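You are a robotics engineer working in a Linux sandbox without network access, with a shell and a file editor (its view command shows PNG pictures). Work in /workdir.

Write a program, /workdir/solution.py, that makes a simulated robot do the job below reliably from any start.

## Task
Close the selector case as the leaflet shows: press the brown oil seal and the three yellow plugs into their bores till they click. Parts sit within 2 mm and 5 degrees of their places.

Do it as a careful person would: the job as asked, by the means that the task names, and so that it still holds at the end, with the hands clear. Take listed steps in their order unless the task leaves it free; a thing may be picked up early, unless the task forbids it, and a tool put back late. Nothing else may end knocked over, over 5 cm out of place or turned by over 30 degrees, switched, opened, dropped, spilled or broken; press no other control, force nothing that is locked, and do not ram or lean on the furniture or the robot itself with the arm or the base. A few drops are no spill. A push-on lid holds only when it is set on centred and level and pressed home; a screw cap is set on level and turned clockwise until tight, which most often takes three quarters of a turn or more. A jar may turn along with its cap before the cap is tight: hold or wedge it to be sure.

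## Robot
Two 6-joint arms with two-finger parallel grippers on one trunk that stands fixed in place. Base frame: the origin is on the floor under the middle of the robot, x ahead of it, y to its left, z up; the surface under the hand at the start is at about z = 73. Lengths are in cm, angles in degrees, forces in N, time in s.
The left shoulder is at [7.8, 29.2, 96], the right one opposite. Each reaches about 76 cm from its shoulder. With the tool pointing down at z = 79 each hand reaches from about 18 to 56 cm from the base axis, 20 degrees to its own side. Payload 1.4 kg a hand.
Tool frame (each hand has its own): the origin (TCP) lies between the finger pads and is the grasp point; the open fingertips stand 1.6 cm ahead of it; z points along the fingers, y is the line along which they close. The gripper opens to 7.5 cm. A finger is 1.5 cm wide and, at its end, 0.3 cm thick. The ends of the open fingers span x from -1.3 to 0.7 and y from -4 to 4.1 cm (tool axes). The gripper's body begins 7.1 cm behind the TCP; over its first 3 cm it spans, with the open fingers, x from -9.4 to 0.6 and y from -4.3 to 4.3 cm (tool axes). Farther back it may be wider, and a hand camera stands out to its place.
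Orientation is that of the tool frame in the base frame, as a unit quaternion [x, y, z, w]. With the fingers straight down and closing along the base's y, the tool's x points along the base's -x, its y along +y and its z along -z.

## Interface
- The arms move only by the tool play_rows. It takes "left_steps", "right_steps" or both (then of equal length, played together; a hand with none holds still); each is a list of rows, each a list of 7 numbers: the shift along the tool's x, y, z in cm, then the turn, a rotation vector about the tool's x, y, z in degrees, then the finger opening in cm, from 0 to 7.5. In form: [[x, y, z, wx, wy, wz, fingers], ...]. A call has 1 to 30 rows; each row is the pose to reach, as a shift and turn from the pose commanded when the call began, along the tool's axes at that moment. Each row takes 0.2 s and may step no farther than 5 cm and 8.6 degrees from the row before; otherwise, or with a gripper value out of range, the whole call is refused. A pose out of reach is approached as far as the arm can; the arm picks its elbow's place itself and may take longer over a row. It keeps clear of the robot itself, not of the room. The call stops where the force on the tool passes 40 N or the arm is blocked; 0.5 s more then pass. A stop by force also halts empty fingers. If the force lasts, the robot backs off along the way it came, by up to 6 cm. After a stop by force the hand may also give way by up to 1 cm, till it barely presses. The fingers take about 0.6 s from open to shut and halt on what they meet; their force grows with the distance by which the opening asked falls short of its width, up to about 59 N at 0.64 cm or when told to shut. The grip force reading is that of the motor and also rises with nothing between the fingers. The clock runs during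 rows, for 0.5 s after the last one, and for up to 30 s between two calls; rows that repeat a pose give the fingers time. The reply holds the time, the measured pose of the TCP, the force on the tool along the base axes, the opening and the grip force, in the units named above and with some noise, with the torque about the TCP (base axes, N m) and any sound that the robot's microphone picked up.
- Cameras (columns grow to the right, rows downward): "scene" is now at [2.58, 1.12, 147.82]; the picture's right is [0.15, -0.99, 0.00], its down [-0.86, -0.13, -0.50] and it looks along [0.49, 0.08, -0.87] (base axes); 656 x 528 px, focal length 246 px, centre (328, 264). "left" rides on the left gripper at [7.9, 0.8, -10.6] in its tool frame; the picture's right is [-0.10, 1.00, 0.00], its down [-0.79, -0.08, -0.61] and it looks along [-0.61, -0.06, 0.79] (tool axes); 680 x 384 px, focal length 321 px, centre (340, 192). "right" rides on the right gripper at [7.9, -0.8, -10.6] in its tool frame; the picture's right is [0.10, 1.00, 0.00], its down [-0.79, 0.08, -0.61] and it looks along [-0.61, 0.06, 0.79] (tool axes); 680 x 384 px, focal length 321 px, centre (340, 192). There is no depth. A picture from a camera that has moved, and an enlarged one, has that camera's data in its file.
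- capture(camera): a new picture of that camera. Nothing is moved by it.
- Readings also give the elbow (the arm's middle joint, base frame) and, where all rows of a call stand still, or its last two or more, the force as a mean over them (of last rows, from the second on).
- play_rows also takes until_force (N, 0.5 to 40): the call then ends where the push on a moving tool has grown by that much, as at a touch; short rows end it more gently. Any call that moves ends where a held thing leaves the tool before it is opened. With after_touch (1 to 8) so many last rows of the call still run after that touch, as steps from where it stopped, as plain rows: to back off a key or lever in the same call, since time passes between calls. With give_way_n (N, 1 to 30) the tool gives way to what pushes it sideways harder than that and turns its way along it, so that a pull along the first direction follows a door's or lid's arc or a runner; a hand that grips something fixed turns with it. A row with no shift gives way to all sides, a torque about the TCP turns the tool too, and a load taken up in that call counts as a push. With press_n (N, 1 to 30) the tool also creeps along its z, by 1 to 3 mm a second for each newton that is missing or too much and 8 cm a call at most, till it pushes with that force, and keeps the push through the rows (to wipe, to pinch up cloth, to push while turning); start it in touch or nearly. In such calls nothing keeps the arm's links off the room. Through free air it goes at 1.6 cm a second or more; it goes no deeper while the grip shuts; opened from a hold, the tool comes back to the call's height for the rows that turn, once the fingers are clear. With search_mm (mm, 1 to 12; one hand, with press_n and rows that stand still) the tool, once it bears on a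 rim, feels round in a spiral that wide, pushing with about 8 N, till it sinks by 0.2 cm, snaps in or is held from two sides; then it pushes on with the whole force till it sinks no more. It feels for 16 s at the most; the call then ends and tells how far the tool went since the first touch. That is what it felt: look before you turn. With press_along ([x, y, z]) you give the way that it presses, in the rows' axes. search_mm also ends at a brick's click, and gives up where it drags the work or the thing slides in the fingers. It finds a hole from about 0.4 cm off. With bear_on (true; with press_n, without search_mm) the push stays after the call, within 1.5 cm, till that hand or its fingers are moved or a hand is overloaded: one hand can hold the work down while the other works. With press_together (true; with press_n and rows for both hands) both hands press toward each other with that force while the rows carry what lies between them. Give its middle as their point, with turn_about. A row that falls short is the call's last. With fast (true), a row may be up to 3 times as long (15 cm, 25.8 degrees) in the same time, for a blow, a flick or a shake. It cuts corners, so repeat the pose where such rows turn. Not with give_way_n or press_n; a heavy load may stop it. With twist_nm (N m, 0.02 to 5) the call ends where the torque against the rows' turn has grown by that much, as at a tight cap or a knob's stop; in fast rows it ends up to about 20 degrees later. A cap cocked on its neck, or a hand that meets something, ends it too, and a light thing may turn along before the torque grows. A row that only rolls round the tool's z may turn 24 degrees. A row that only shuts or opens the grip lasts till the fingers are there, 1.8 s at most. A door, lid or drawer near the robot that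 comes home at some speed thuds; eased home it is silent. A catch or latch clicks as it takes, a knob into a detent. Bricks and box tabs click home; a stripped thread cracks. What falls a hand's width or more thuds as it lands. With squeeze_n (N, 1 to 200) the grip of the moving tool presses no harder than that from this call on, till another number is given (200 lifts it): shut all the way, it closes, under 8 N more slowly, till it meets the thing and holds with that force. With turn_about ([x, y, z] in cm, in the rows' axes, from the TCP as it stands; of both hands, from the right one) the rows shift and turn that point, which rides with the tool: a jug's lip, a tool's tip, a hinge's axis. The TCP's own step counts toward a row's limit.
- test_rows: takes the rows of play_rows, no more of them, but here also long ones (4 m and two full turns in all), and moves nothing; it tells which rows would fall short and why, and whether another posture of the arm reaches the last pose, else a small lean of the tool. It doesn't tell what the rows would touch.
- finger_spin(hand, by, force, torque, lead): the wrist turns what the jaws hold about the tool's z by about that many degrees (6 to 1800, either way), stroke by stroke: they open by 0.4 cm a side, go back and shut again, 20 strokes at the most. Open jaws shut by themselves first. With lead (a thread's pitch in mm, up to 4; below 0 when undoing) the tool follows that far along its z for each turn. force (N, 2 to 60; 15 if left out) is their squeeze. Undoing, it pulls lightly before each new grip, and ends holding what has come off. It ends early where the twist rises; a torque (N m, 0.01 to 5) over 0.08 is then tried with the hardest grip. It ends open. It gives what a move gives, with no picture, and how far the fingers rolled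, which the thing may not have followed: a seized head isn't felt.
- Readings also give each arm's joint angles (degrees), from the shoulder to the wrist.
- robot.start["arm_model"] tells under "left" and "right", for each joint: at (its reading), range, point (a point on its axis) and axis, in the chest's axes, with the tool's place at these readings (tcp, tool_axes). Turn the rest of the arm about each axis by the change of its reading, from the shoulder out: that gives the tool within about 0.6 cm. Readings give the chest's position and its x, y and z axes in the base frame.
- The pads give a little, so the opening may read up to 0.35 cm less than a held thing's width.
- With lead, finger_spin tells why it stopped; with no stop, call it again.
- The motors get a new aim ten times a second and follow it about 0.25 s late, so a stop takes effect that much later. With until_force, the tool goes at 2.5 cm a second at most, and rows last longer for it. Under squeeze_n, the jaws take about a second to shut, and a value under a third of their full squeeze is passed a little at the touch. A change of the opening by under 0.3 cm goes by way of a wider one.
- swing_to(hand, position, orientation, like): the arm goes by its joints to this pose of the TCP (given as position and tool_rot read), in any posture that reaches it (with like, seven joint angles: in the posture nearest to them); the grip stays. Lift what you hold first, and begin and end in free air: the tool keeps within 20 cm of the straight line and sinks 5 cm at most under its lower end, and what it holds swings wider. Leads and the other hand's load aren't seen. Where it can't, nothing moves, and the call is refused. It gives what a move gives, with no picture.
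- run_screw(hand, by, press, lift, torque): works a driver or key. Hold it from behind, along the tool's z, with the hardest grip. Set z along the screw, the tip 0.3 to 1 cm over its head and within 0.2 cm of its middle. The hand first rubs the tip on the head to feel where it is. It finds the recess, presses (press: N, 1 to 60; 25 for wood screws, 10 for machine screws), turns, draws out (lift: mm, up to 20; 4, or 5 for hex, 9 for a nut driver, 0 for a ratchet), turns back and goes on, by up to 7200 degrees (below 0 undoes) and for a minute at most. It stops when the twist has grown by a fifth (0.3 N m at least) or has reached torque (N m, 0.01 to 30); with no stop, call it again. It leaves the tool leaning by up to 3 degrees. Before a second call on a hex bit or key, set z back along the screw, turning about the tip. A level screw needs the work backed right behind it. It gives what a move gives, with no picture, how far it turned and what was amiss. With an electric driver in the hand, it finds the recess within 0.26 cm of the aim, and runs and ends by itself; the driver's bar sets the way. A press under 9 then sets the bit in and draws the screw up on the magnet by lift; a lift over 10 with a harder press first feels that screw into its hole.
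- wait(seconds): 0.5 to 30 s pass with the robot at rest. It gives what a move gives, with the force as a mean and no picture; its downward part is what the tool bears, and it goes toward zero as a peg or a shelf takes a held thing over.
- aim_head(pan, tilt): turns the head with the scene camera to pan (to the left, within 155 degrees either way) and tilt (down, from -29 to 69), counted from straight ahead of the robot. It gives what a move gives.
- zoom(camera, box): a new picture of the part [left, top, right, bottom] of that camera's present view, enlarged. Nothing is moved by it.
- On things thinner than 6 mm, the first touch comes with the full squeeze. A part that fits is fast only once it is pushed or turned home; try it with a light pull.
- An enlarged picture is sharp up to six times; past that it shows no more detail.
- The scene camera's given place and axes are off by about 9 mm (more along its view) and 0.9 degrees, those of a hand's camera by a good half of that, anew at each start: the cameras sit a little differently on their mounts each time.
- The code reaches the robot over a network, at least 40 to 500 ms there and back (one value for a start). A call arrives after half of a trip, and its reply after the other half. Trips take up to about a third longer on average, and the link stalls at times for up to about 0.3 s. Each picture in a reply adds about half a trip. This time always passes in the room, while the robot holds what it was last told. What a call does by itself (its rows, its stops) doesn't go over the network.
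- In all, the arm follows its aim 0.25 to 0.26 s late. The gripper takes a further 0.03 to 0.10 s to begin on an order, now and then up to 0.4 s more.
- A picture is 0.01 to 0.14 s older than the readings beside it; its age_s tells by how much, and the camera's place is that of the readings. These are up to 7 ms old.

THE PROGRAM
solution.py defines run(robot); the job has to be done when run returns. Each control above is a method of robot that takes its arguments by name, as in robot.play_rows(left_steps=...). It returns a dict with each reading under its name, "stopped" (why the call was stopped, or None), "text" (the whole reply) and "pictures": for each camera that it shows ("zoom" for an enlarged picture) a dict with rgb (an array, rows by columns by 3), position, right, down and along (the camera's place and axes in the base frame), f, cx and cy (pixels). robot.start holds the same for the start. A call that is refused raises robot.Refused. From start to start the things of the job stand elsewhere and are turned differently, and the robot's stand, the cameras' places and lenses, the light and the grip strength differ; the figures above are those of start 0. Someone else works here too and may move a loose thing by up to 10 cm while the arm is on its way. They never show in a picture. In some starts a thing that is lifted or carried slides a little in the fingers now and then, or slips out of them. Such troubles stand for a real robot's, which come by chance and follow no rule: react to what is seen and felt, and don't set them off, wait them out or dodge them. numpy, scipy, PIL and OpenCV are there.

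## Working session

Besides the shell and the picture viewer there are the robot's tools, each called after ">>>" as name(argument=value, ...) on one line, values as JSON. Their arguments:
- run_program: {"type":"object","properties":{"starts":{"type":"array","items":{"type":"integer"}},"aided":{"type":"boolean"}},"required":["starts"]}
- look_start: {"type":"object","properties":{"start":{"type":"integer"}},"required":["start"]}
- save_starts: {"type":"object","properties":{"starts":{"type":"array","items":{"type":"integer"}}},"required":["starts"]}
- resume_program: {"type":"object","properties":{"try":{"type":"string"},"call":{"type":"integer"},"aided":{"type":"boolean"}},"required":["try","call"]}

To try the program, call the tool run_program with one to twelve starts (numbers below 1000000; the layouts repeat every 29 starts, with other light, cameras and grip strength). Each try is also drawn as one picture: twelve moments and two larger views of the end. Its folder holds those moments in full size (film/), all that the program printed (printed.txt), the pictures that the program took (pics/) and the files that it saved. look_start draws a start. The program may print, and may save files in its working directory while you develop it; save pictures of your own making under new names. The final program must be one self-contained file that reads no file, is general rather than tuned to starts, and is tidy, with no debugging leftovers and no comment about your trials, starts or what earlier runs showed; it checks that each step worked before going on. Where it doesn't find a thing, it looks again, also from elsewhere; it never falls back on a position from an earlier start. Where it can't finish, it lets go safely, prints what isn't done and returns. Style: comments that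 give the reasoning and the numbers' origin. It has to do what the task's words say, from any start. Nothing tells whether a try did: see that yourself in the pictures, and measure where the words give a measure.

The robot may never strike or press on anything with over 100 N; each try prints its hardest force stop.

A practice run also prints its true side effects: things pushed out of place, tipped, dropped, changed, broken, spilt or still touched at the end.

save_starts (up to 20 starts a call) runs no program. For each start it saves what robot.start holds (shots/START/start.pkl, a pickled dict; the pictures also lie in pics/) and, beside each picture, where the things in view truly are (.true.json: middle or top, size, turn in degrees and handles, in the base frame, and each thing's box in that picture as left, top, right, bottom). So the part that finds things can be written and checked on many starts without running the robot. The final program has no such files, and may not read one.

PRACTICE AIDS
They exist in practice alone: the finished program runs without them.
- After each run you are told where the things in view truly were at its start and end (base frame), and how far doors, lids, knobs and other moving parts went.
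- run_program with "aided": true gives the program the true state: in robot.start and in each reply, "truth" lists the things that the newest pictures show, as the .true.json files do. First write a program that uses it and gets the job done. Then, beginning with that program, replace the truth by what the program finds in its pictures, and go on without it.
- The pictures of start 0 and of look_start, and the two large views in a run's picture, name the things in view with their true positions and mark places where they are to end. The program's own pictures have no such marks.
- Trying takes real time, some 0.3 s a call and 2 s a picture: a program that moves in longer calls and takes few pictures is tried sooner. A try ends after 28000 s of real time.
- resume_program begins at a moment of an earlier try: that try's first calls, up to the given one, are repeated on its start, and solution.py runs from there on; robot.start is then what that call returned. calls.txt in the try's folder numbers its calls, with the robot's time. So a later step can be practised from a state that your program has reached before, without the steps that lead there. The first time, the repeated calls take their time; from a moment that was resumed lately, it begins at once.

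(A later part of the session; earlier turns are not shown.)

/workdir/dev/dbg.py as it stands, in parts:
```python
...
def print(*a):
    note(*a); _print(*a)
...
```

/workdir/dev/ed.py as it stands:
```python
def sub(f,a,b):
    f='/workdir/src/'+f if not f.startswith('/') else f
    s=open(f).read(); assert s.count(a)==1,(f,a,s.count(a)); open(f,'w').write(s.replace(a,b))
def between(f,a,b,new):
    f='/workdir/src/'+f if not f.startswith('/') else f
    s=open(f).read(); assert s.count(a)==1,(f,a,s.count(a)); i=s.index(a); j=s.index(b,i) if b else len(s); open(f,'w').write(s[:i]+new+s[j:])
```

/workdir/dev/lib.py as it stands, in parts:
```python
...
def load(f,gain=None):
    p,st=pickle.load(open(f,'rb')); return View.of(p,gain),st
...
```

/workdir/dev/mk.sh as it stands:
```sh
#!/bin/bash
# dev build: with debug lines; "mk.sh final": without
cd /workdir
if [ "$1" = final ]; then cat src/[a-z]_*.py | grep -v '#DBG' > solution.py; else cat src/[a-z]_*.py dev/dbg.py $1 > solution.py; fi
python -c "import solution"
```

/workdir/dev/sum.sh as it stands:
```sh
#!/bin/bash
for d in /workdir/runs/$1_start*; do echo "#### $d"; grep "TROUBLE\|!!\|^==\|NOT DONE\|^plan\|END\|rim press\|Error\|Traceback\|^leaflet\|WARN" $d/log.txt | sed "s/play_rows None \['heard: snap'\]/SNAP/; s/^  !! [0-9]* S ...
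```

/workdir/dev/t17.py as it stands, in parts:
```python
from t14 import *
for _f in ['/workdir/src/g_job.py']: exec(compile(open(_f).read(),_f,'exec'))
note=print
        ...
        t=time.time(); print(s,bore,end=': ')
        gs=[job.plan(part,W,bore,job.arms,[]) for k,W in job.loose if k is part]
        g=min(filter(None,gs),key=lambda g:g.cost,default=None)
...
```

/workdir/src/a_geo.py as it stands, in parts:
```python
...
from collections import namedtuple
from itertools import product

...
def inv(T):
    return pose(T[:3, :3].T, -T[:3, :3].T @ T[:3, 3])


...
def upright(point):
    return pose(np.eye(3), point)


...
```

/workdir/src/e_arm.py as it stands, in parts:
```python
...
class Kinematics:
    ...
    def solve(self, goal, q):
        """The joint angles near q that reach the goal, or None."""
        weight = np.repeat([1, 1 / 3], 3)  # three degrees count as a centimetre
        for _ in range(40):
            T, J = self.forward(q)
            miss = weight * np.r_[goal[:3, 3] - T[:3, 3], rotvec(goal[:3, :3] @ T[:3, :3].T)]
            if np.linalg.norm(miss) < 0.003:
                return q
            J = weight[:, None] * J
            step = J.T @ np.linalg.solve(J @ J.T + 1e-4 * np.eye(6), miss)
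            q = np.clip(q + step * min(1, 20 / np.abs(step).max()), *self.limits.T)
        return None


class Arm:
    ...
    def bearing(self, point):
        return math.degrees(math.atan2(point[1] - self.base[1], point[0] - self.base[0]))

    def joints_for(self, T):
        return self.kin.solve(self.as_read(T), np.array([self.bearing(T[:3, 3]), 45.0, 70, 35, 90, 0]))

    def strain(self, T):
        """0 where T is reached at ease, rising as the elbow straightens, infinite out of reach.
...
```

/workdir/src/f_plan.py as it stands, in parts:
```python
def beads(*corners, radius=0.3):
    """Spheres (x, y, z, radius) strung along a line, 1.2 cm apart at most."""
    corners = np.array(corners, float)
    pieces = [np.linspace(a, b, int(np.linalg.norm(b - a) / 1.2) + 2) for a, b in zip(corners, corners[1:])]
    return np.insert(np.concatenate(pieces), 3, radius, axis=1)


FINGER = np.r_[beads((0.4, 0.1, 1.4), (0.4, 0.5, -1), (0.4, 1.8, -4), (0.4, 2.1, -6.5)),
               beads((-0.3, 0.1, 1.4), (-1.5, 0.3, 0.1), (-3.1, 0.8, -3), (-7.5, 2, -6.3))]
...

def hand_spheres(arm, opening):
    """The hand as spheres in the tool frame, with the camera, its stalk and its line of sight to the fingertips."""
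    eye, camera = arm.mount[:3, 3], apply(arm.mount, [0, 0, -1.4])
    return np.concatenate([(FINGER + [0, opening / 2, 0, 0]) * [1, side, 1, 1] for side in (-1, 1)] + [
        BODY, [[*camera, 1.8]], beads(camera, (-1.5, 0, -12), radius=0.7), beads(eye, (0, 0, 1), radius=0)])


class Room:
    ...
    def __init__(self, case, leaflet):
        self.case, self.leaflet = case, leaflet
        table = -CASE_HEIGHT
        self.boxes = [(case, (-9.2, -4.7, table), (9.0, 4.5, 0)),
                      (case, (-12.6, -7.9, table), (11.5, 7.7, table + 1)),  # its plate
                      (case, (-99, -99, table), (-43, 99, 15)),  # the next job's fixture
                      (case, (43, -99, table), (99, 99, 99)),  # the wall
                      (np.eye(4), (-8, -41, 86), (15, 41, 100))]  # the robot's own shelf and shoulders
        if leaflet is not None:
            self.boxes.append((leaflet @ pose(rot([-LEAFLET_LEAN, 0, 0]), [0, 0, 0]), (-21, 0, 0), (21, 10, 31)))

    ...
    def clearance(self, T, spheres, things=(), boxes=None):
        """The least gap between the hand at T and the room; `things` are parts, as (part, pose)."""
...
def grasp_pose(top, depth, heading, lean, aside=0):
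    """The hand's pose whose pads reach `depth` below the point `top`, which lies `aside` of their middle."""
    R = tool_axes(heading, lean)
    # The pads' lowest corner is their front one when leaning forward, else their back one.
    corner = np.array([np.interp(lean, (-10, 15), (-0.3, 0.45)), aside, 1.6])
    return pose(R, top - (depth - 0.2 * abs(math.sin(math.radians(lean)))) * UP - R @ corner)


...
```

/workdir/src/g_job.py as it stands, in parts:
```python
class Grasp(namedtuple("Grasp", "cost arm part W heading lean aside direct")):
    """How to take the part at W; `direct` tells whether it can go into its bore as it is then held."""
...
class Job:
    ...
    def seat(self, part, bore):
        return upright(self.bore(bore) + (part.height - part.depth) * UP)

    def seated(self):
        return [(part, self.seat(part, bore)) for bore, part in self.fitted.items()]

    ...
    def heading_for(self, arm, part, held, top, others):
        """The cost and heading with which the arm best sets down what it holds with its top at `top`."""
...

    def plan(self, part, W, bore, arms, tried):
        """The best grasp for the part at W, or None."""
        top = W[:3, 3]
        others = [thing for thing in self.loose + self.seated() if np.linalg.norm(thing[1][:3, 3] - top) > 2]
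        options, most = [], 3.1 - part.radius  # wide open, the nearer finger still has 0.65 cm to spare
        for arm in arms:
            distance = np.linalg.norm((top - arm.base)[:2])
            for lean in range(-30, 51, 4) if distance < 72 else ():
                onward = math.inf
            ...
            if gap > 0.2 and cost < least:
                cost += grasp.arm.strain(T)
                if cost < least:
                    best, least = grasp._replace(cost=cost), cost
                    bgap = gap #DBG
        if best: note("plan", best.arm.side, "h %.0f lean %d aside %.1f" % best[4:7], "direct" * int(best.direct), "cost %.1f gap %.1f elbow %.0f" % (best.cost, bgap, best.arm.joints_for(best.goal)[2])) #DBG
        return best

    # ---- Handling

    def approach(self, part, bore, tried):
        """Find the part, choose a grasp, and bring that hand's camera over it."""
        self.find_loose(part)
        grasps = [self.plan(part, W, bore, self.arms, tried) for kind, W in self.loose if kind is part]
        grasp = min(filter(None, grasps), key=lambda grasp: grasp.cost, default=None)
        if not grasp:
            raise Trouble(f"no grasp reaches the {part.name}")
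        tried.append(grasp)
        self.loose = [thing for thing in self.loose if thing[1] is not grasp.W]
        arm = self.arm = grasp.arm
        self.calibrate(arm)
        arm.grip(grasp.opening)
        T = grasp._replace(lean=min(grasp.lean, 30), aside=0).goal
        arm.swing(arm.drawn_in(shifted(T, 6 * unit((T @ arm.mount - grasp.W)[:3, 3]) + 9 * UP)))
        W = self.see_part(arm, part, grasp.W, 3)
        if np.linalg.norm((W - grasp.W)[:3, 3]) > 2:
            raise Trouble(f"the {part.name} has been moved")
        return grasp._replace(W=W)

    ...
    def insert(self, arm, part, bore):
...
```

View /workdir/pics/z.png

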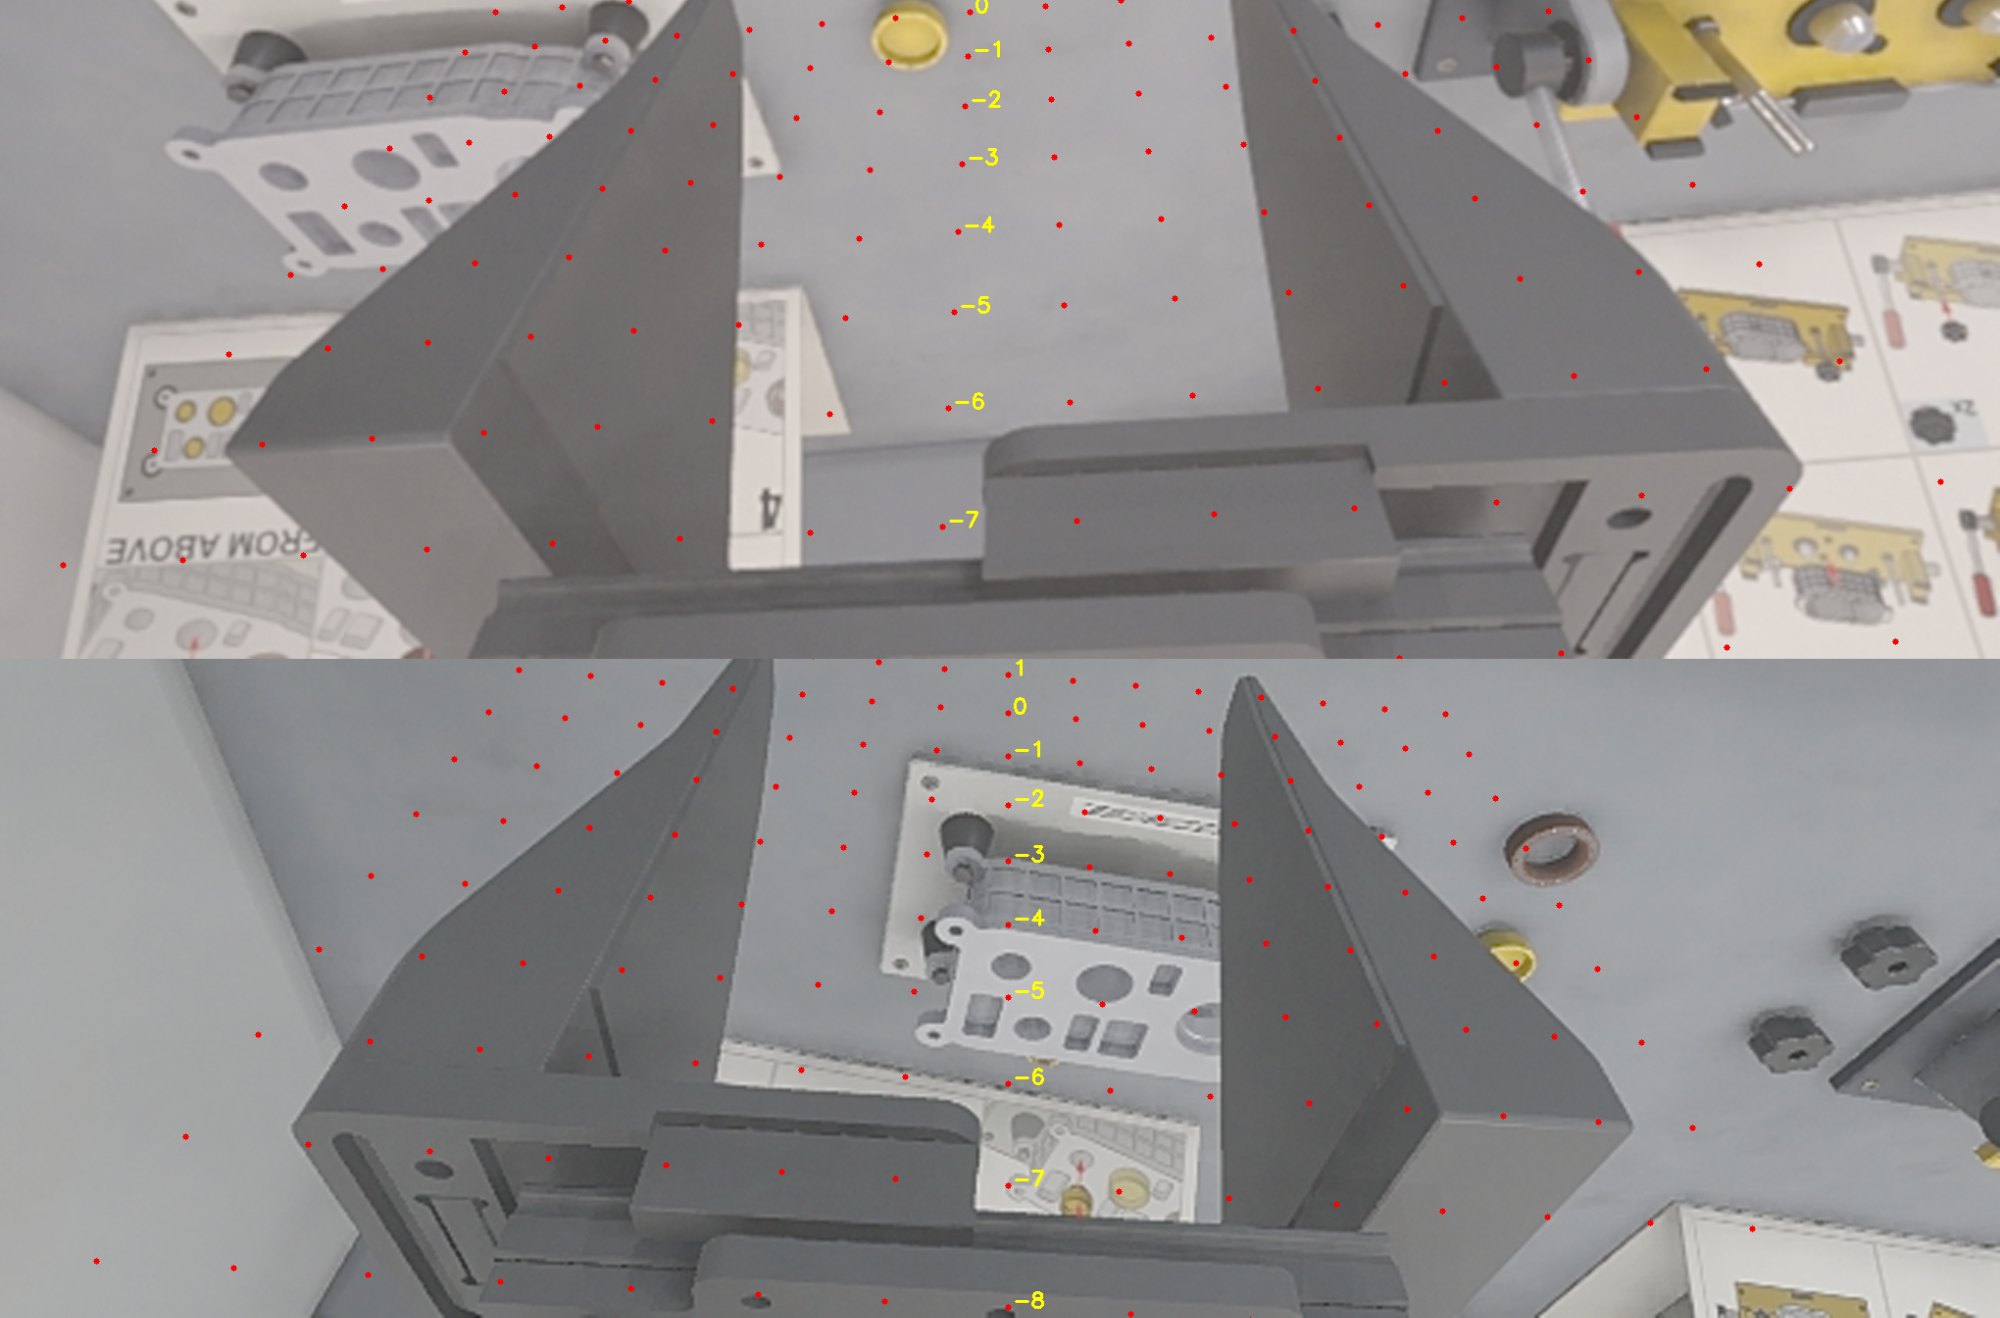

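```bash
cd /workdir/dev; cat > /tmp/p2.py <<'E'
import sys; sys.path.insert(0,'/workdir/dev')
from ed import *
between('f_plan.py','FINGER = np.r_','def hand_spheres','''FINGER = np.r_[beads((0.35, 0.1, 1.35), (0.35, 0.5, -1), (0.35, 1.8, -4), (0.35, 2.2, -5.9)),
               beads((-0.3, 0.1, 1.35), (-1.5, 0.3, 0.1), (-3.1, 0.8, -3), (-7.5, 2.2, -5.9))]
BODY = np.r_[beads((0.3, 3.7, -7.4), (0.3, -3.7, -7.4), (-9.1, -4, -7.4), (-9.1, 4, -7.4), (0.3, 3.7, -7.4)),
             beads((-4.4, 0, -11), (-4.4, 0, -18), radius=3.3)]


''')
sub('f_plan.py','(9.0, 4.5, 0)','(9.0, 4.35, 0)')
sub('e_arm.py','for _ in range(40):','for _ in range(16):')
between('g_job.py','    def plan(self','    # ---- Handling','''    def plan(self, part, W, bore, tried):
        """The best grasp for the part at W, or None."""
        top = W[:3, 3]
        others = [thing for thing in self.loose + self.seated() if thing[1] is not W]

        @cache
        def onward(arm, lean):
            held = inv(grasp_pose(top, part.grip, 0, lean)) @ upright(top)
            return self.heading_for(arm, part, held, self.seat(part, bore)[:3, 3], others)[0] if 5 < lean < 40 else math.inf

        options, most = [], 3.15 - part.radius  # wide open, the nearer finger still has 0.6 cm to spare
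        for arm, lean, turn, aside in product(self.arms, range(-30, 51, 4), range(-120, 121, 5), (0, -most, most)):
            distance, heading = np.linalg.norm((top - arm.base)[:2]), arm.bearing(top) + turn
            if distance < 58 + 0.3 * lean * math.cos(math.radians(turn)) + 2 * (lean < 10):
                cost = abs(lean - 26) / 10 + abs(turn) / 30 + distance / 100 + 2 * bool(aside)
                cost += sum(old.arm is arm and abs(old.heading - heading) < 15 for old in tried)
                options.append(Grasp(cost, arm, part, W, heading, lean, aside, True))
        best, least = None, math.inf
        for grasp in sorted(options, key=lambda grasp: grasp.cost):
            if grasp.cost > least:
                break
            hand, T = hand_spheres(grasp.arm, grasp.opening), grasp.goal
            gap = self.room.clearance(T, np.r_[hand, hand + [*3 * T[2, :3], 0], hand + [*8 * T[2, :3], 0]], others)
            cost = grasp.cost + 6 * max(0, 2 - gap)
            if gap > 0.1 and cost < least:
                cost += min(onward(grasp.arm, grasp.lean), 3) + grasp.arm.strain(T)
                if cost < least:
                    best, least = grasp._replace(cost=cost, direct=onward(grasp.arm, grasp.lean) < 3), cost
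                    bgap = gap #DBG
        if best: note("plan", best.arm.side, "h %.0f lean %d aside %.1f" % best[4:7], "direct" * int(best.direct), "cost %.1f gap %.1f elbow %.0f" % (best.cost, bgap, best.arm.joints_for(best.goal)[2])) #DBG
        return best

''')
sub('g_job.py','self.plan(part, W, bore, self.arms, tried)','self.plan(part, W, bore, tried)')
sub('a_geo.py','from itertools','from functools import cache\nfrom itertools')
E
python /tmp/p2.py && ./mk.sh && sed -i 's/bore,job.arms,\[\]/bore,[]/' t17.py && python t17.py 1 3 5 13 15 18; cat > /tmp/reach.py <<'E'
import sys,os; sys.path.insert(0,'/workdir/dev'); os.chdir('/workdir/dev')
from lib import *
st=pickle.load(open('../shots/3/start.pkl','rb')); K=Kinematics(st,'right')
for turn in (0,40,80,120):
  out=[]
  for lean in (-30,-10,0,10,26,38,50):
    r=20
    while True:
        q=K.solve(grasp_pose(np.r_[K.points[0,:2]+[r,0],74.7],.6,turn,lean),np.array([0,45.,70,35,90,0]))
        if (q is None or q[2]<30) and r>40: break
        r+=1
    out.append((lean,r,round(58 + 0.3 * lean * math.cos(math.radians(turn)))))
  print(turn,out)
E
python /tmp/reach.py
```

```text
1 seal: plan left h -21 lean 30 aside 0.0 direct cost 0.8 gap 4.1 elbow 122
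1 wide: plan right h 41 lean 42 aside 0.0  cost 11.7 gap 1.4 elbow 42
1 far: plan right h 7 lean 26 aside 0.0 direct cost 0.5 gap 6.2 elbow 94
plan right h 33 lean 26 aside 0.0 direct cost 0.4 gap 3.2 elbow 116
1 near: plan right h 7 lean 26 aside 0.0 direct cost 0.5 gap 6.2 elbow 94
3 seal: plan left h -13 lean 26 aside 0.0 direct cost 0.4 gap 4.2 elbow 119
3 wide: plan left h -10 lean 26 aside 0.0 direct cost 0.5 gap 5.4 elbow 98
3 far: plan right h 57 lean 50 aside 0.0  cost 19.5 gap 0.3 elbow 40
plan right h 49 lean 30 aside 0.0 direct cost 0.8 gap 7.3 elbow 122
3 near: plan right h 57 lean 50 aside 0.0  cost 19.5 gap 0.3 elbow 40
5 seal: plan right h 26 lean 26 aside 0.0 direct cost 0.3 gap 6.0 elbow 138
5 wide: plan right h 70 lean 26 aside 0.0 direct cost 2.2 gap 2.5 elbow 163
5 far: plan right h -23 lean 6 aside 0.0 direct cost 5.0 gap 1.6 elbow 85
plan right h 20 lean 26 aside 0.0 direct cost 1.5 gap 2.3 elbow 82
5 near: plan right h -23 lean 6 aside 0.0 direct cost 5.0 gap 1.6 elbow 85
13 seal: plan left h -22 lean 14 aside 1.1 direct cost 4.1 gap 2.1 elbow 106
13 wide: plan left h 26 lean 22 aside -1.4 direct cost 9.4 gap 0.9 elbow 117
    time 2.5
13 far: plan left h -87 lean 26 aside 0.0 direct cost 4.4 gap 1.7 elbow 163
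plan left h 1 lean 26 aside 0.0 direct cost 0.7 gap 2.1 elbow 85
    time 2.8
13 near: plan left h -87 lean 26 aside 0.0 direct cost 4.4 gap 1.7 elbow 163
    time 2.7
15 seal: plan left h -15 lean 30 aside 0.0 direct cost 0.8 gap 7.3 elbow 124
15 wide: plan left h -5 lean 38 aside 0.0 direct cost 4.0 gap 7.1 elbow 40
15 far: plan right h 41 lean 26 aside 0.0 direct cost 1.4 gap 2.0 elbow 115
plan right h 43 lean 26 aside 0.0 direct cost 0.4 gap 7.1 elbow 116
15 near: plan right h 41 lean 26 aside 0.0 direct cost 1.4 gap 2.0 elbow 115
18 seal: plan left h -23 lean 38 aside 0.0 direct cost 4.4 gap 1.7 elbow 57
18 wide: plan left h -22 lean 26 aside 0.0 direct cost 0.4 gap 2.5 elbow 125
18 far: plan left h -28 lean 26 aside 0.0 direct cost 0.5 gap 3.0 elbow 82
plan left h -4 lean 38 aside 0.0 direct cost 4.1 gap 2.9 elbow 44
18 near: plan left h -4 lean 38 aside 0.0 direct cost 4.1 gap 2.9 elbow 44
0 [(-30, 41, 49), (-10, 45, 55), (0, 49, 58), (10, 53, 61), (26, 60, 66), (38, 66, 69), (50, 70, 73)]
40 [(-30, 41, 51), (-10, 47, 56), (0, 50, 58), (10, 53, 60), (26, 59, 64), (38, 63, 67), (50, 66, 69)]
80 [(-30, 48, 56), (-10, 51, 57), (0, 53, 58), (10, 53, 59), (26, 54, 59), (38, 55, 60), (50, 54, 61)]
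120 [(-30, 59, 62), (-10, 57, 60), (0, 56, 58), (10, 41, 56), (26, 41, 54), (38, 41, 52), (50, 41, 50)]
```

```bash
cd /workdir/dev; python - <<'E'
from ed import *
sub('g_job.py','distance < 58 + 0.3 * lean * math.cos(math.radians(turn)) + 2 * (lean < 10)','distance < 58 + 0.3 * lean * math.cos(math.radians(turn))')
E
./mk.sh
```

```text
(no output)
```

>>> run_program(starts=[1,2,3,13,14,15,16,17,18,19], aided=true)

```text
start 1: the program ran to its end; ended at 309 s after 221 calls; force stops 0; side effects: none; picture: runs/025_start1/film.png
truly, at the start (base frame, cm): oil seal middle [44.2, 15.7, 73.6], turned 75.0 degrees; wide bore plug middle [66.6, -7.2, 73.8], turned -41.0 degrees; narrow bore plug middle [54.0, -24.2, 73.8], turned 87.0 degrees; narrow bore plug middle [40.5, -7.8, 73.8], turned 117.0 degrees; star knob middle [47.8, 35.7, 74.0], turned -90.0 degrees
truly, at the end (base frame, cm): oil seal middle [53.7, 1.2, 80.5], turned 65.0 degrees; wide bore plug middle [51.7, -4.8, 80.7], turned -52.0 degrees; narrow bore plug middle [51.5, -9.2, 80.6], turned 104.0 degrees; narrow bore plug middle [55.7, -7.4, 80.6], turned 108.0 degrees; star knob middle [47.8, 35.7, 74.0], turned -90.0 degrees

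start 2: the program ran to its end; ended at 252 s after 203 calls; force stops 0; side effects: none; picture: runs/025_start2/film.png
truly, at the start (base frame, cm): oil seal middle [50.6, 20.9, 73.6], turned -10.0 degrees; wide bore plug middle [45.1, 0.6, 73.8], turned 1.0 degrees; narrow bore plug middle [46.7, 13.5, 73.8], turned -176.0 degrees; narrow bore plug middle [40.2, 4.4, 73.8], turned -108.0 degrees; star knob middle [52.8, 40.7, 74.0], turned -90.0 degrees; star knob middle [60.3, 40.7, 74.0], turned -90.0 degrees
truly, at the end (base frame, cm): oil seal middle [58.7, 6.2, 80.5], turned -23.0 degrees; wide bore plug middle [56.7, 0.2, 80.7], turned 13.0 degrees; narrow bore plug middle [56.5, -4.2, 80.6], turned 173.0 degrees; narrow bore plug middle [60.7, -2.4, 80.6], turned -127.0 degrees; star knob middle [52.8, 40.7, 74.0], turned -90.0 degrees
truly, parts that move: yellow tilting fixture turns from 0 (shut) to 40 (open) degrees: -0 at the start, -0 to -0 on the way, -0 at the end

start 3: the program ran to its end; ended at 356 s after 276 calls; force stops 0; side effects: none; picture: runs/025_start3/film.png
truly, at the start (base frame, cm): oil seal middle [45.1, 21.3, 73.6], turned 138.0 degrees; wide bore plug middle [52.5, 22.1, 73.8], turned -119.0 degrees; narrow bore plug middle [65.4, 0.1, 73.8], turned -4.0 degrees; narrow bore plug middle [32.5, 0.8, 73.8], turned 5.0 degrees; star knob middle [47.8, 40.7, 74.0], turned -90.0 degrees; star knob middle [55.3, 40.7, 74.0], turned -90.0 degrees; yellow tilting fixture middle [53.1, 61.8, 79.5], turned to -0.0 degrees (shut 0.0, open 40.0)
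truly, at the end (base frame, cm): oil seal middle [53.7, 6.2, 80.5], turned 124.0 degrees; wide bore plug middle [51.7, 0.2, 80.7], turned -110.0 degrees; narrow bore plug middle [51.5, -4.2, 80.6], turned -15.0 degrees; narrow bore plug middle [55.7, -2.4, 80.6], turned -16.0 degrees; star knob middle [47.8, 40.7, 74.0], turned -90.0 degrees; star knob middle [55.3, 40.7, 74.0], turned -90.0 degrees
truly, parts that move: yellow tilting fixture turns from 0 (shut) to 40 (open) degrees: -0 at the start, -0 to -0 on the way, -0 at the end
TROUBLE the wide plug has been moved
TROUBLE the wide plug has been moved

start 13: the program ran to its end; ended at 323 s after 249 calls; force stops 0; side effects: none; picture: runs/025_start13/film.png
truly, at the start (base frame, cm): oil seal middle [45.0, 25.5, 73.6], turned 90.0 degrees; wide bore plug middle [39.2, 50.2, 73.8], turned -154.0 degrees; narrow bore plug middle [21.6, 26.6, 73.8], turned 109.0 degrees; narrow bore plug middle [56.5, 26.8, 73.8], turned -155.0 degrees; leaflet middle [57.0, 55.1, 86.3], turned -42.0 degrees; star knob middle [5.0, 62.6, 74.0], turned -45.0 degrees
truly, at the end (base frame, cm): oil seal middle [33.6, 42.4, 80.5], turned 136.0 degrees; wide bore plug middle [36.4, 36.7, 80.7], turned -179.0 degrees; narrow bore plug middle [39.4, 33.4, 80.6], turned 59.0 degrees; narrow bore plug middle [41.1, 37.7, 80.6], turned -154.0 degrees; leaflet middle [57.0, 55.1, 86.3], turned -42.0 degrees

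start 14: the program ran to its end; ended at 337 s after 209 calls; force stops 0; side effects: none; picture: runs/025_start14/film.png
truly, at the start (base frame, cm): oil seal middle [47.4, -20.1, 73.6], turned 156.0 degrees; wide bore plug middle [36.1, -15.3, 73.8], turned -136.0 degrees; narrow bore plug middle [28.7, -51.8, 73.8], turned 75.0 degrees; narrow bore plug middle [37.7, -53.5, 73.8], turned 25.0 degrees; star knob middle [62.6, -5.0, 74.0], turned -135.0 degrees; leaflet middle [60.2, -52.7, 86.3], turned -135.0 degrees
truly, at the end (base frame, cm): oil seal middle [42.4, -33.6, 80.5], turned 117.0 degrees; wide bore plug middle [36.7, -36.4, 80.7], turned -172.0 degrees; narrow bore plug middle [37.7, -41.1, 80.6], turned 98.0 degrees; narrow bore plug middle [33.5, -39.4, 80.6], turned 41.0 degrees
truly, parts that move: yellow tilting fixture turns from 0 (shut) to 40 (open) degrees: -0 at the start, -0 to -0 on the way, -0 at the end
TROUBLE the right camera does not show the oil seal where it should be

start 15: the program ran to its end; ended at 270 s after 259 calls; force stops 0; side effects: none; picture: runs/025_start15/film.png
truly, at the start (base frame, cm): oil seal middle [44.7, 19.5, 73.6], turned -33.0 degrees; wide bore plug middle [69.9, 23.9, 73.8], turned 153.0 degrees; narrow bore plug middle [45.2, -18.6, 73.8], turned 20.0 degrees; narrow bore plug middle [36.3, -2.2, 73.8], turned 10.0 degrees; star knob middle [47.8, 35.7, 74.0], turned -90.0 degrees; star knob middle [55.3, 35.7, 74.0], turned -90.0 degrees; yellow tilting fixture middle [53.1, 56.8, 79.5], turned to -0.0 degrees (shut 0.0, open 40.0)
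truly, at the end (base frame, cm): oil seal middle [53.7, 1.2, 80.5], turned -50.0 degrees; wide bore plug middle [73.7, 30.8, 73.8], turned 160.0 degrees; narrow bore plug middle [45.2, -18.6, 73.8], turned 20.0 degrees; narrow bore plug middle [36.3, -2.2, 73.8], turned 10.0 degrees; star knob middle [47.8, 35.7, 74.0], turned -90.0 degrees; star knob middle [55.3, 35.7, 74.0], turned -90.0 degrees
truly, parts that move: yellow tilting fixture turns from 0 (shut) to 40 (open) degrees: -0 at the start, -0 to -0 on the way, -0 at the end
TROUBLE the left camera does not show the wide plug where it should be
TROUBLE the wide plug has been moved
TROUBLE the wide plug has been moved
TROUBLE the wide plug has been moved
TROUBLE the wide plug has been moved
TROUBLE the wide plug has been moved
TROUBLE the wide plug has been moved
NOT DONE wide plug wide
NOT DONE narrow plug far
NOT DONE narrow plug near

start 16: the program ran to its end; ended at 302 s after 197 calls; force stops 0; side effects: none; picture: runs/025_start16/film.png
truly, at the start (base frame, cm): oil seal middle [41.9, 11.1, 73.6], turned -117.0 degrees; wide bore plug middle [40.5, -2.2, 73.8], turned -159.0 degrees; narrow bore plug middle [54.6, -21.4, 73.8], turned -28.0 degrees; narrow bore plug middle [34.7, -2.5, 73.8], turned 102.0 degrees; star knob middle [47.8, 35.7, 74.0], turned -90.0 degrees; star knob middle [55.3, 35.7, 74.0], turned -90.0 degrees
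truly, at the end (base frame, cm): oil seal middle [53.7, 1.2, 80.5], turned -119.0 degrees; wide bore plug middle [51.7, -4.8, 80.7], turned -167.0 degrees; narrow bore plug middle [51.5, -9.2, 80.6], turned -14.0 degrees; narrow bore plug middle [55.7, -7.4, 80.7], turned 83.0 degrees; star knob middle [47.8, 35.7, 74.0], turned -90.0 degrees

start 17: the program ran to its end; ended at 291 s after 189 calls; force stops 0; side effects: none; picture: runs/025_start17/film.png
truly, at the start (base frame, cm): oil seal middle [33.8, -18.3, 73.6], turned 53.0 degrees; wide bore plug middle [51.4, -22.1, 73.8], turned -94.0 degrees; narrow bore plug middle [41.1, -57.7, 73.8], turned -71.0 degrees; narrow bore plug middle [31.9, -29.8, 73.8], turned 86.0 degrees
truly, at the end (base frame, cm): oil seal middle [45.9, -37.1, 80.5], turned 21.0 degrees; wide bore plug middle [40.2, -39.9, 80.7], turned -119.0 degrees; narrow bore plug middle [41.2, -44.6, 80.6], turned -55.0 degrees; narrow bore plug middle [37.0, -42.9, 80.6], turned 53.0 degrees
truly, parts that move: yellow tilting fixture turns from 0 (shut) to 40 (open) degrees: -0 at the start, -0 to -0 on the way, -0 at the end

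start 18: the program ran to its end; ended at 307 s after 202 calls; force stops 0; side effects: none; picture: runs/025_start18/film.png
truly, at the start (base frame, cm): oil seal middle [67.2, 26.9, 73.6], turned 9.0 degrees; wide bore plug middle [41.2, 15.6, 73.8], turned 156.0 degrees; narrow bore plug middle [51.6, 5.8, 73.8], turned -68.0 degrees; narrow bore plug middle [66.0, 9.5, 73.8], turned 59.0 degrees; star knob middle [19.2, 48.4, 74.0], turned -45.0 degrees; star knob middle [24.5, 53.7, 74.0], turned -45.0 degrees
truly, at the end (base frame, cm): oil seal middle [47.7, 28.2, 80.5], turned 30.0 degrees; wide bore plug middle [50.6, 22.6, 80.7], turned 169.0 degrees; narrow bore plug middle [55.2, 23.5, 80.7], turned -47.0 degrees; narrow bore plug middle [53.5, 19.3, 80.7], turned 49.0 degrees; star knob middle [19.2, 48.4, 74.0], turned -45.0 degrees; star knob middle [24.5, 53.7, 74.0], turned -45.0 degrees

start 19: the program ran to its end; ended at 328 s after 222 calls; force stops 0; side effects: none; picture: runs/025_start19/film.png
truly, at the start (base frame, cm): oil seal middle [37.0, 11.0, 73.6], turned -145.0 degrees; wide bore plug middle [42.9, 18.9, 73.8], turned -2.0 degrees; narrow bore plug middle [38.8, -6.5, 73.8], turned 30.0 degrees; narrow bore plug middle [52.9, -18.7, 73.8], turned 135.0 degrees; star knob middle [47.8, 40.7, 74.0], turned -90.0 degrees; star knob middle [55.3, 40.7, 74.0], turned -90.0 degrees
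truly, at the end (base frame, cm): oil seal middle [53.7, 6.2, 80.5], turned -154.0 degrees; wide bore plug middle [51.7, 0.2, 80.7], turned -18.0 degrees; narrow bore plug middle [55.7, -2.4, 80.6], turned 22.0 degrees; narrow bore plug middle [51.5, -4.2, 80.6], turned 151.0 degrees; star knob middle [47.8, 40.7, 74.0], turned -90.0 degrees
truly, parts that move: yellow tilting fixture turns from 0 (shut) to 40 (open) degrees: -0 at the start, -0 to -0 on the way, -0 at the end
TROUBLE the left camera does not show the oil seal where it should be
```

```bash
cd /workdir; ls runs | tail -1; dev/sum.sh 025
```

```text
025_start3
#### /workdir/runs/025_start1
leaflet 1.00 [ 0.24 17.54 -6.66] case [54.57 -3.27 80.5 ] [  0.    0.  -90.2]
== oil seal seal t=6|plan left h -19 lean 30 aside 0.0 direct cost 0.8 gap 4.1 elbow 120| rim press 16|SNAP
== wide plug wide t=89|plan right h 31 lean 46 aside 1.4  cost 12.7 gap 1.4 elbow 48|plan right h 50 lean 26 aside 0.0 direct cost 0.6 gap 4.5 elbow 111|SNAP
== narrow plug far t=190|plan right h 7 lean 26 aside 0.0 direct cost 0.7 gap 6.2 elbow 91|plan right h 33 lean 26 aside 0.0 direct cost 0.6 gap 3.3 elbow 115|SNAP
== narrow plug near t=250|plan right h 7 lean 26 aside 0.0 direct cost 0.5 gap 6.2 elbow 91|SNAP|END ['seal', 'wide', 'far', 'near'] t=309|
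#### /workdir/runs/025_start13
leaflet 0.90 [ 2.84 15.88 -6.63] case [35.73 37.57 80.5 ] [ -0.     0.   -44.84]
== oil seal seal t=6|plan left h -24 lean 14 aside 1.1 direct cost 4.1 gap 2.0 elbow 110| rim press 16|SNAP
== wide plug wide t=75|plan left h 31 lean 22 aside -1.4 direct cost 9.0 gap 1.0 elbow 117|SNAP
== narrow plug far t=132|plan left h 10 lean 26 aside 0.0 direct cost 1.0 gap 2.6 elbow 86|plan right h 136 lean 50 aside 0.0  cost 8.0 gap 2.2 elbow 58|SNAP
== narrow plug near t=206|plan right h 136 lean 50 aside 0.0  cost 8.0 gap 2.2 elbow 58|plan left h -33 lean 26 aside 0.0 direct cost 0.4 gap 12.0 elbow 113|SNAP|END ['seal', 'wide', 'far', 'near'] t=323|
#### /workdir/runs/025_start14
leaflet 0.92 [-4.26 16.32 -6.55] case [ 41.38 -38.11  80.5 ] [  -0.      0.   -134.27]
== oil seal seal t=8|plan right h 12 lean 26 aside 0.0 direct cost 0.4 gap 3.3 elbow 105|WARN part 11 0.11|WARN part 12 0.17|TROUBLE the right camera does not show the oil seal where it should be|plan right h 31 lean 26 aside 0.0 direct cost 1.0 gap 2.9 elbow 94| rim press 16|SNAP
== wide plug wide t=136|plan right h 23 lean 26 aside 0.0 direct cost 0.4 gap 6.3 elbow 135|SNAP
== narrow plug far t=195|plan right h -35 lean 26 aside 0.0 direct cost 0.4 gap 2.4 elbow 119|plan right h -42 lean 26 aside 0.0 direct cost 0.3 gap 3.4 elbow 140|SNAP
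== narrow plug near t=268|plan right h -35 lean 26 aside 0.0 direct cost 0.4 gap 2.4 elbow 119|SNAP|END ['seal', 'wide', 'far', 'near'] t=337|
#### /workdir/runs/025_start15
leaflet 1.00 [ 3.52 13.41 -6.56] case [54.69 -3.43 80.5 ] [ -0.    -0.   -89.42]
== oil seal seal t=5|plan left h -14 lean 30 aside 0.0 direct cost 0.8 gap 7.5 elbow 122| rim press 16|SNAP
== wide plug wide t=85|plan left h -5 lean 38 aside 0.0 direct cost 5.1 gap 7.9 elbow 32|WARN part 40 0.00|WARN part 41 0.09|TROUBLE the left camera does not show the wide plug where it should be|plan left h 11 lean 50 aside 0.0  cost 6.6 gap 4.0 elbow 56|TROUBLE the wide plug has been moved|plan left h -5 lean 50 aside 0.0  cost 7.4 gap 3.6 elbow 57|TROUBLE the wide plug has been moved|plan left h 15 lean 50 aside 0.0  cost 7.9 gap 4.5 elbow 55|TROUBLE the wide plug has been moved|plan left h -5 lean 50 aside 0.0  cost 8.3 gap 3.7 elbow 57|TROUBLE the wide plug has been moved|plan left h 10 lean 50 aside 0.0  cost 8.6 gap 4.2 elbow 56|TROUBLE the wide plug has been moved|plan left h 30 lean 50 aside 0.0  cost 9.1 gap 5.0 elbow 42|TROUBLE the wide plug has been moved|NOT DONE wide plug wide|NOT DONE narrow plug far|NOT DONE narrow plug near|END ['seal'] t=270|
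#### /workdir/runs/025_start16
leaflet 1.00 [-5.29 10.54 -6.64] case [55.13 -4.8  80.5 ] [  0.    -0.   -89.55]
== oil seal seal t=7|plan left h -28 lean 30 aside 0.0 direct cost 1.2 gap 4.5 elbow 118| rim press 16|SNAP
== wide plug wide t=110|plan right h 37 lean 26 aside 0.0 direct cost 0.4 gap 2.8 elbow 105|SNAP
== narrow plug far t=174|plan right h 9 lean 26 aside 0.0 direct cost 0.5 gap 3.4 elbow 96|plan right h 41 lean 26 aside 0.0 direct cost 0.4 gap 8.6 elbow 123|SNAP
== narrow plug near t=236|plan right h 9 lean 26 aside 0.0 direct cost 0.5 gap 3.4 elbow 96|SNAP|END ['seal', 'wide', 'far', 'near'] t=302|
#### /workdir/runs/025_start17
leaflet 0.89 [ 7.07 16.96 -6.51] case [ 43.12 -39.72  80.5 ] [  -0.      0.   -134.34]
== oil seal seal t=6|plan right h 24 lean 26 aside 0.0 direct cost 0.3 gap 5.7 elbow 142| rim press 16|SNAP
== wide plug wide t=101|plan right h 11 lean 26 aside 0.0 direct cost 0.5 gap 4.5 elbow 98|SNAP
== narrow plug far t=162|plan right h -37 lean 26 aside 0.0 direct cost 0.5 gap 2.8 elbow 102|plan right h 12 lean 26 aside 0.0 direct cost 0.6 gap 2.0 elbow 153|SNAP
== narrow plug near t=227|plan right h 12 lean 26 aside 0.0 direct cost 0.6 gap 2.0 elbow 153|SNAP|END ['seal', 'wide', 'far', 'near'] t=291|
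#### /workdir/runs/025_start18
leaflet 0.84 [-2.47 18.8  -6.63] case [51.71 24.96 80.5 ] [  0.   -0.  -44.4]
== oil seal seal t=7|plan left h -22 lean 38 aside 0.0 direct cost 4.1 gap 1.8 elbow 54| rim press 16|SNAP
== wide plug wide t=99|plan left h -22 lean 26 aside 0.0 direct cost 0.4 gap 2.6 elbow 125|SNAP
== narrow plug far t=158|plan left h -3 lean 38 aside 0.0 direct cost 3.6 gap 2.7 elbow 48|plan left h -27 lean 26 aside 0.0 direct cost 0.5 gap 3.0 elbow 82|SNAP
== narrow plug near t=222|plan left h -3 lean 38 aside 0.0 direct cost 3.6 gap 2.7 elbow 48|WARN case 83 0.15|SNAP|END ['seal', 'wide', 'far', 'near'] t=307|
#### /workdir/runs/025_start19
leaflet 1.00 [-4.05 10.69 -6.64] case [54.01  0.77 80.5 ] [  0.     0.   -90.65]
== oil seal seal t=7|plan left h -31 lean 26 aside 0.0 direct cost 0.4 gap 4.7 elbow 128|WARN part 10 0.00|WARN part 11 0.05|TROUBLE the left camera does not show the oil seal where it should be|plan left h -16 lean 26 aside 0.0 direct cost 0.3 gap 2.7 elbow 136| rim press 16|SNAP
== wide plug wide t=118|plan left h -17 lean 26 aside 0.0 direct cost 0.4 gap 3.7 elbow 124|SNAP
== narrow plug far t=179|plan right h 13 lean 30 aside 0.0 direct cost 1.0 gap 5.8 elbow 100|plan right h 35 lean 30 aside 0.0 direct cost 0.9 gap 4.9 elbow 123|SNAP
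== narrow plug near t=264|plan right h 13 lean 26 aside 0.0 direct cost 0.5 gap 5.7 elbow 99|SNAP|END ['seal', 'wide', 'far', 'near'] t=328|
#### /workdir/runs/025_start2
leaflet 1.00 [-10.02  10.93  -6.53] case [57.48  1.75 80.5 ] [ -0.    -0.   -89.33]
== oil seal seal t=5|plan left h -11 lean 30 aside 0.0 direct cost 0.8 gap 3.4 elbow 113| rim press 16|SNAP
== wide plug wide t=84|plan left h -42 lean 34 aside 0.0 direct cost 1.8 gap 2.0 elbow 102|SNAP
== narrow plug far t=135|plan right h 43 lean 38 aside 0.0 direct cost 2.0 gap 2.0 elbow 71|plan right h 47 lean 38 aside 0.0 direct cost 1.7 gap 8.3 elbow 111|SNAP
== narrow plug near t=192|plan right h 38 lean 30 aside 0.0 direct cost 1.3 gap 2.1 elbow 60|SNAP|END ['seal', 'wide', 'far', 'near'] t=252|
#### /workdir/runs/025_start3
leaflet 0.68 [10.11 17.98 -7.56] case [53.49  0.95 80.5 ] [  0.    -0.   -90.47]
== oil seal seal t=6|plan left h -13 lean 26 aside 0.0 direct cost 0.4 gap 4.2 elbow 119| rim press 16|SNAP
== wide plug wide t=91|plan left h -63 lean 38 aside 0.0 direct cost 4.9 gap 2.0 elbow 47|TROUBLE the wide plug has been moved|plan left h -63 lean 38 aside 0.0 direct cost 5.9 gap 2.0 elbow 47|TROUBLE the wide plug has been moved|plan left h -43 lean 38 aside 0.0 direct cost 6.4 gap 1.4 elbow 63|SNAP
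== narrow plug far t=183|plan right h 62 lean 50 aside 0.0  cost 18.9 gap 0.6 elbow 33|plan right h 50 lean 30 aside 0.0 direct cost 0.8 gap 7.1 elbow 123|SNAP
== narrow plug near t=237|plan right h 37 lean 42 aside 1.9  cost 17.4 gap 0.8 elbow 38|plan right h 56 lean 26 aside 0.0 direct cost 0.8 gap 6.6 elbow 111|SNAP|END ['seal', 'wide', 'far', 'near'] t=356|
```

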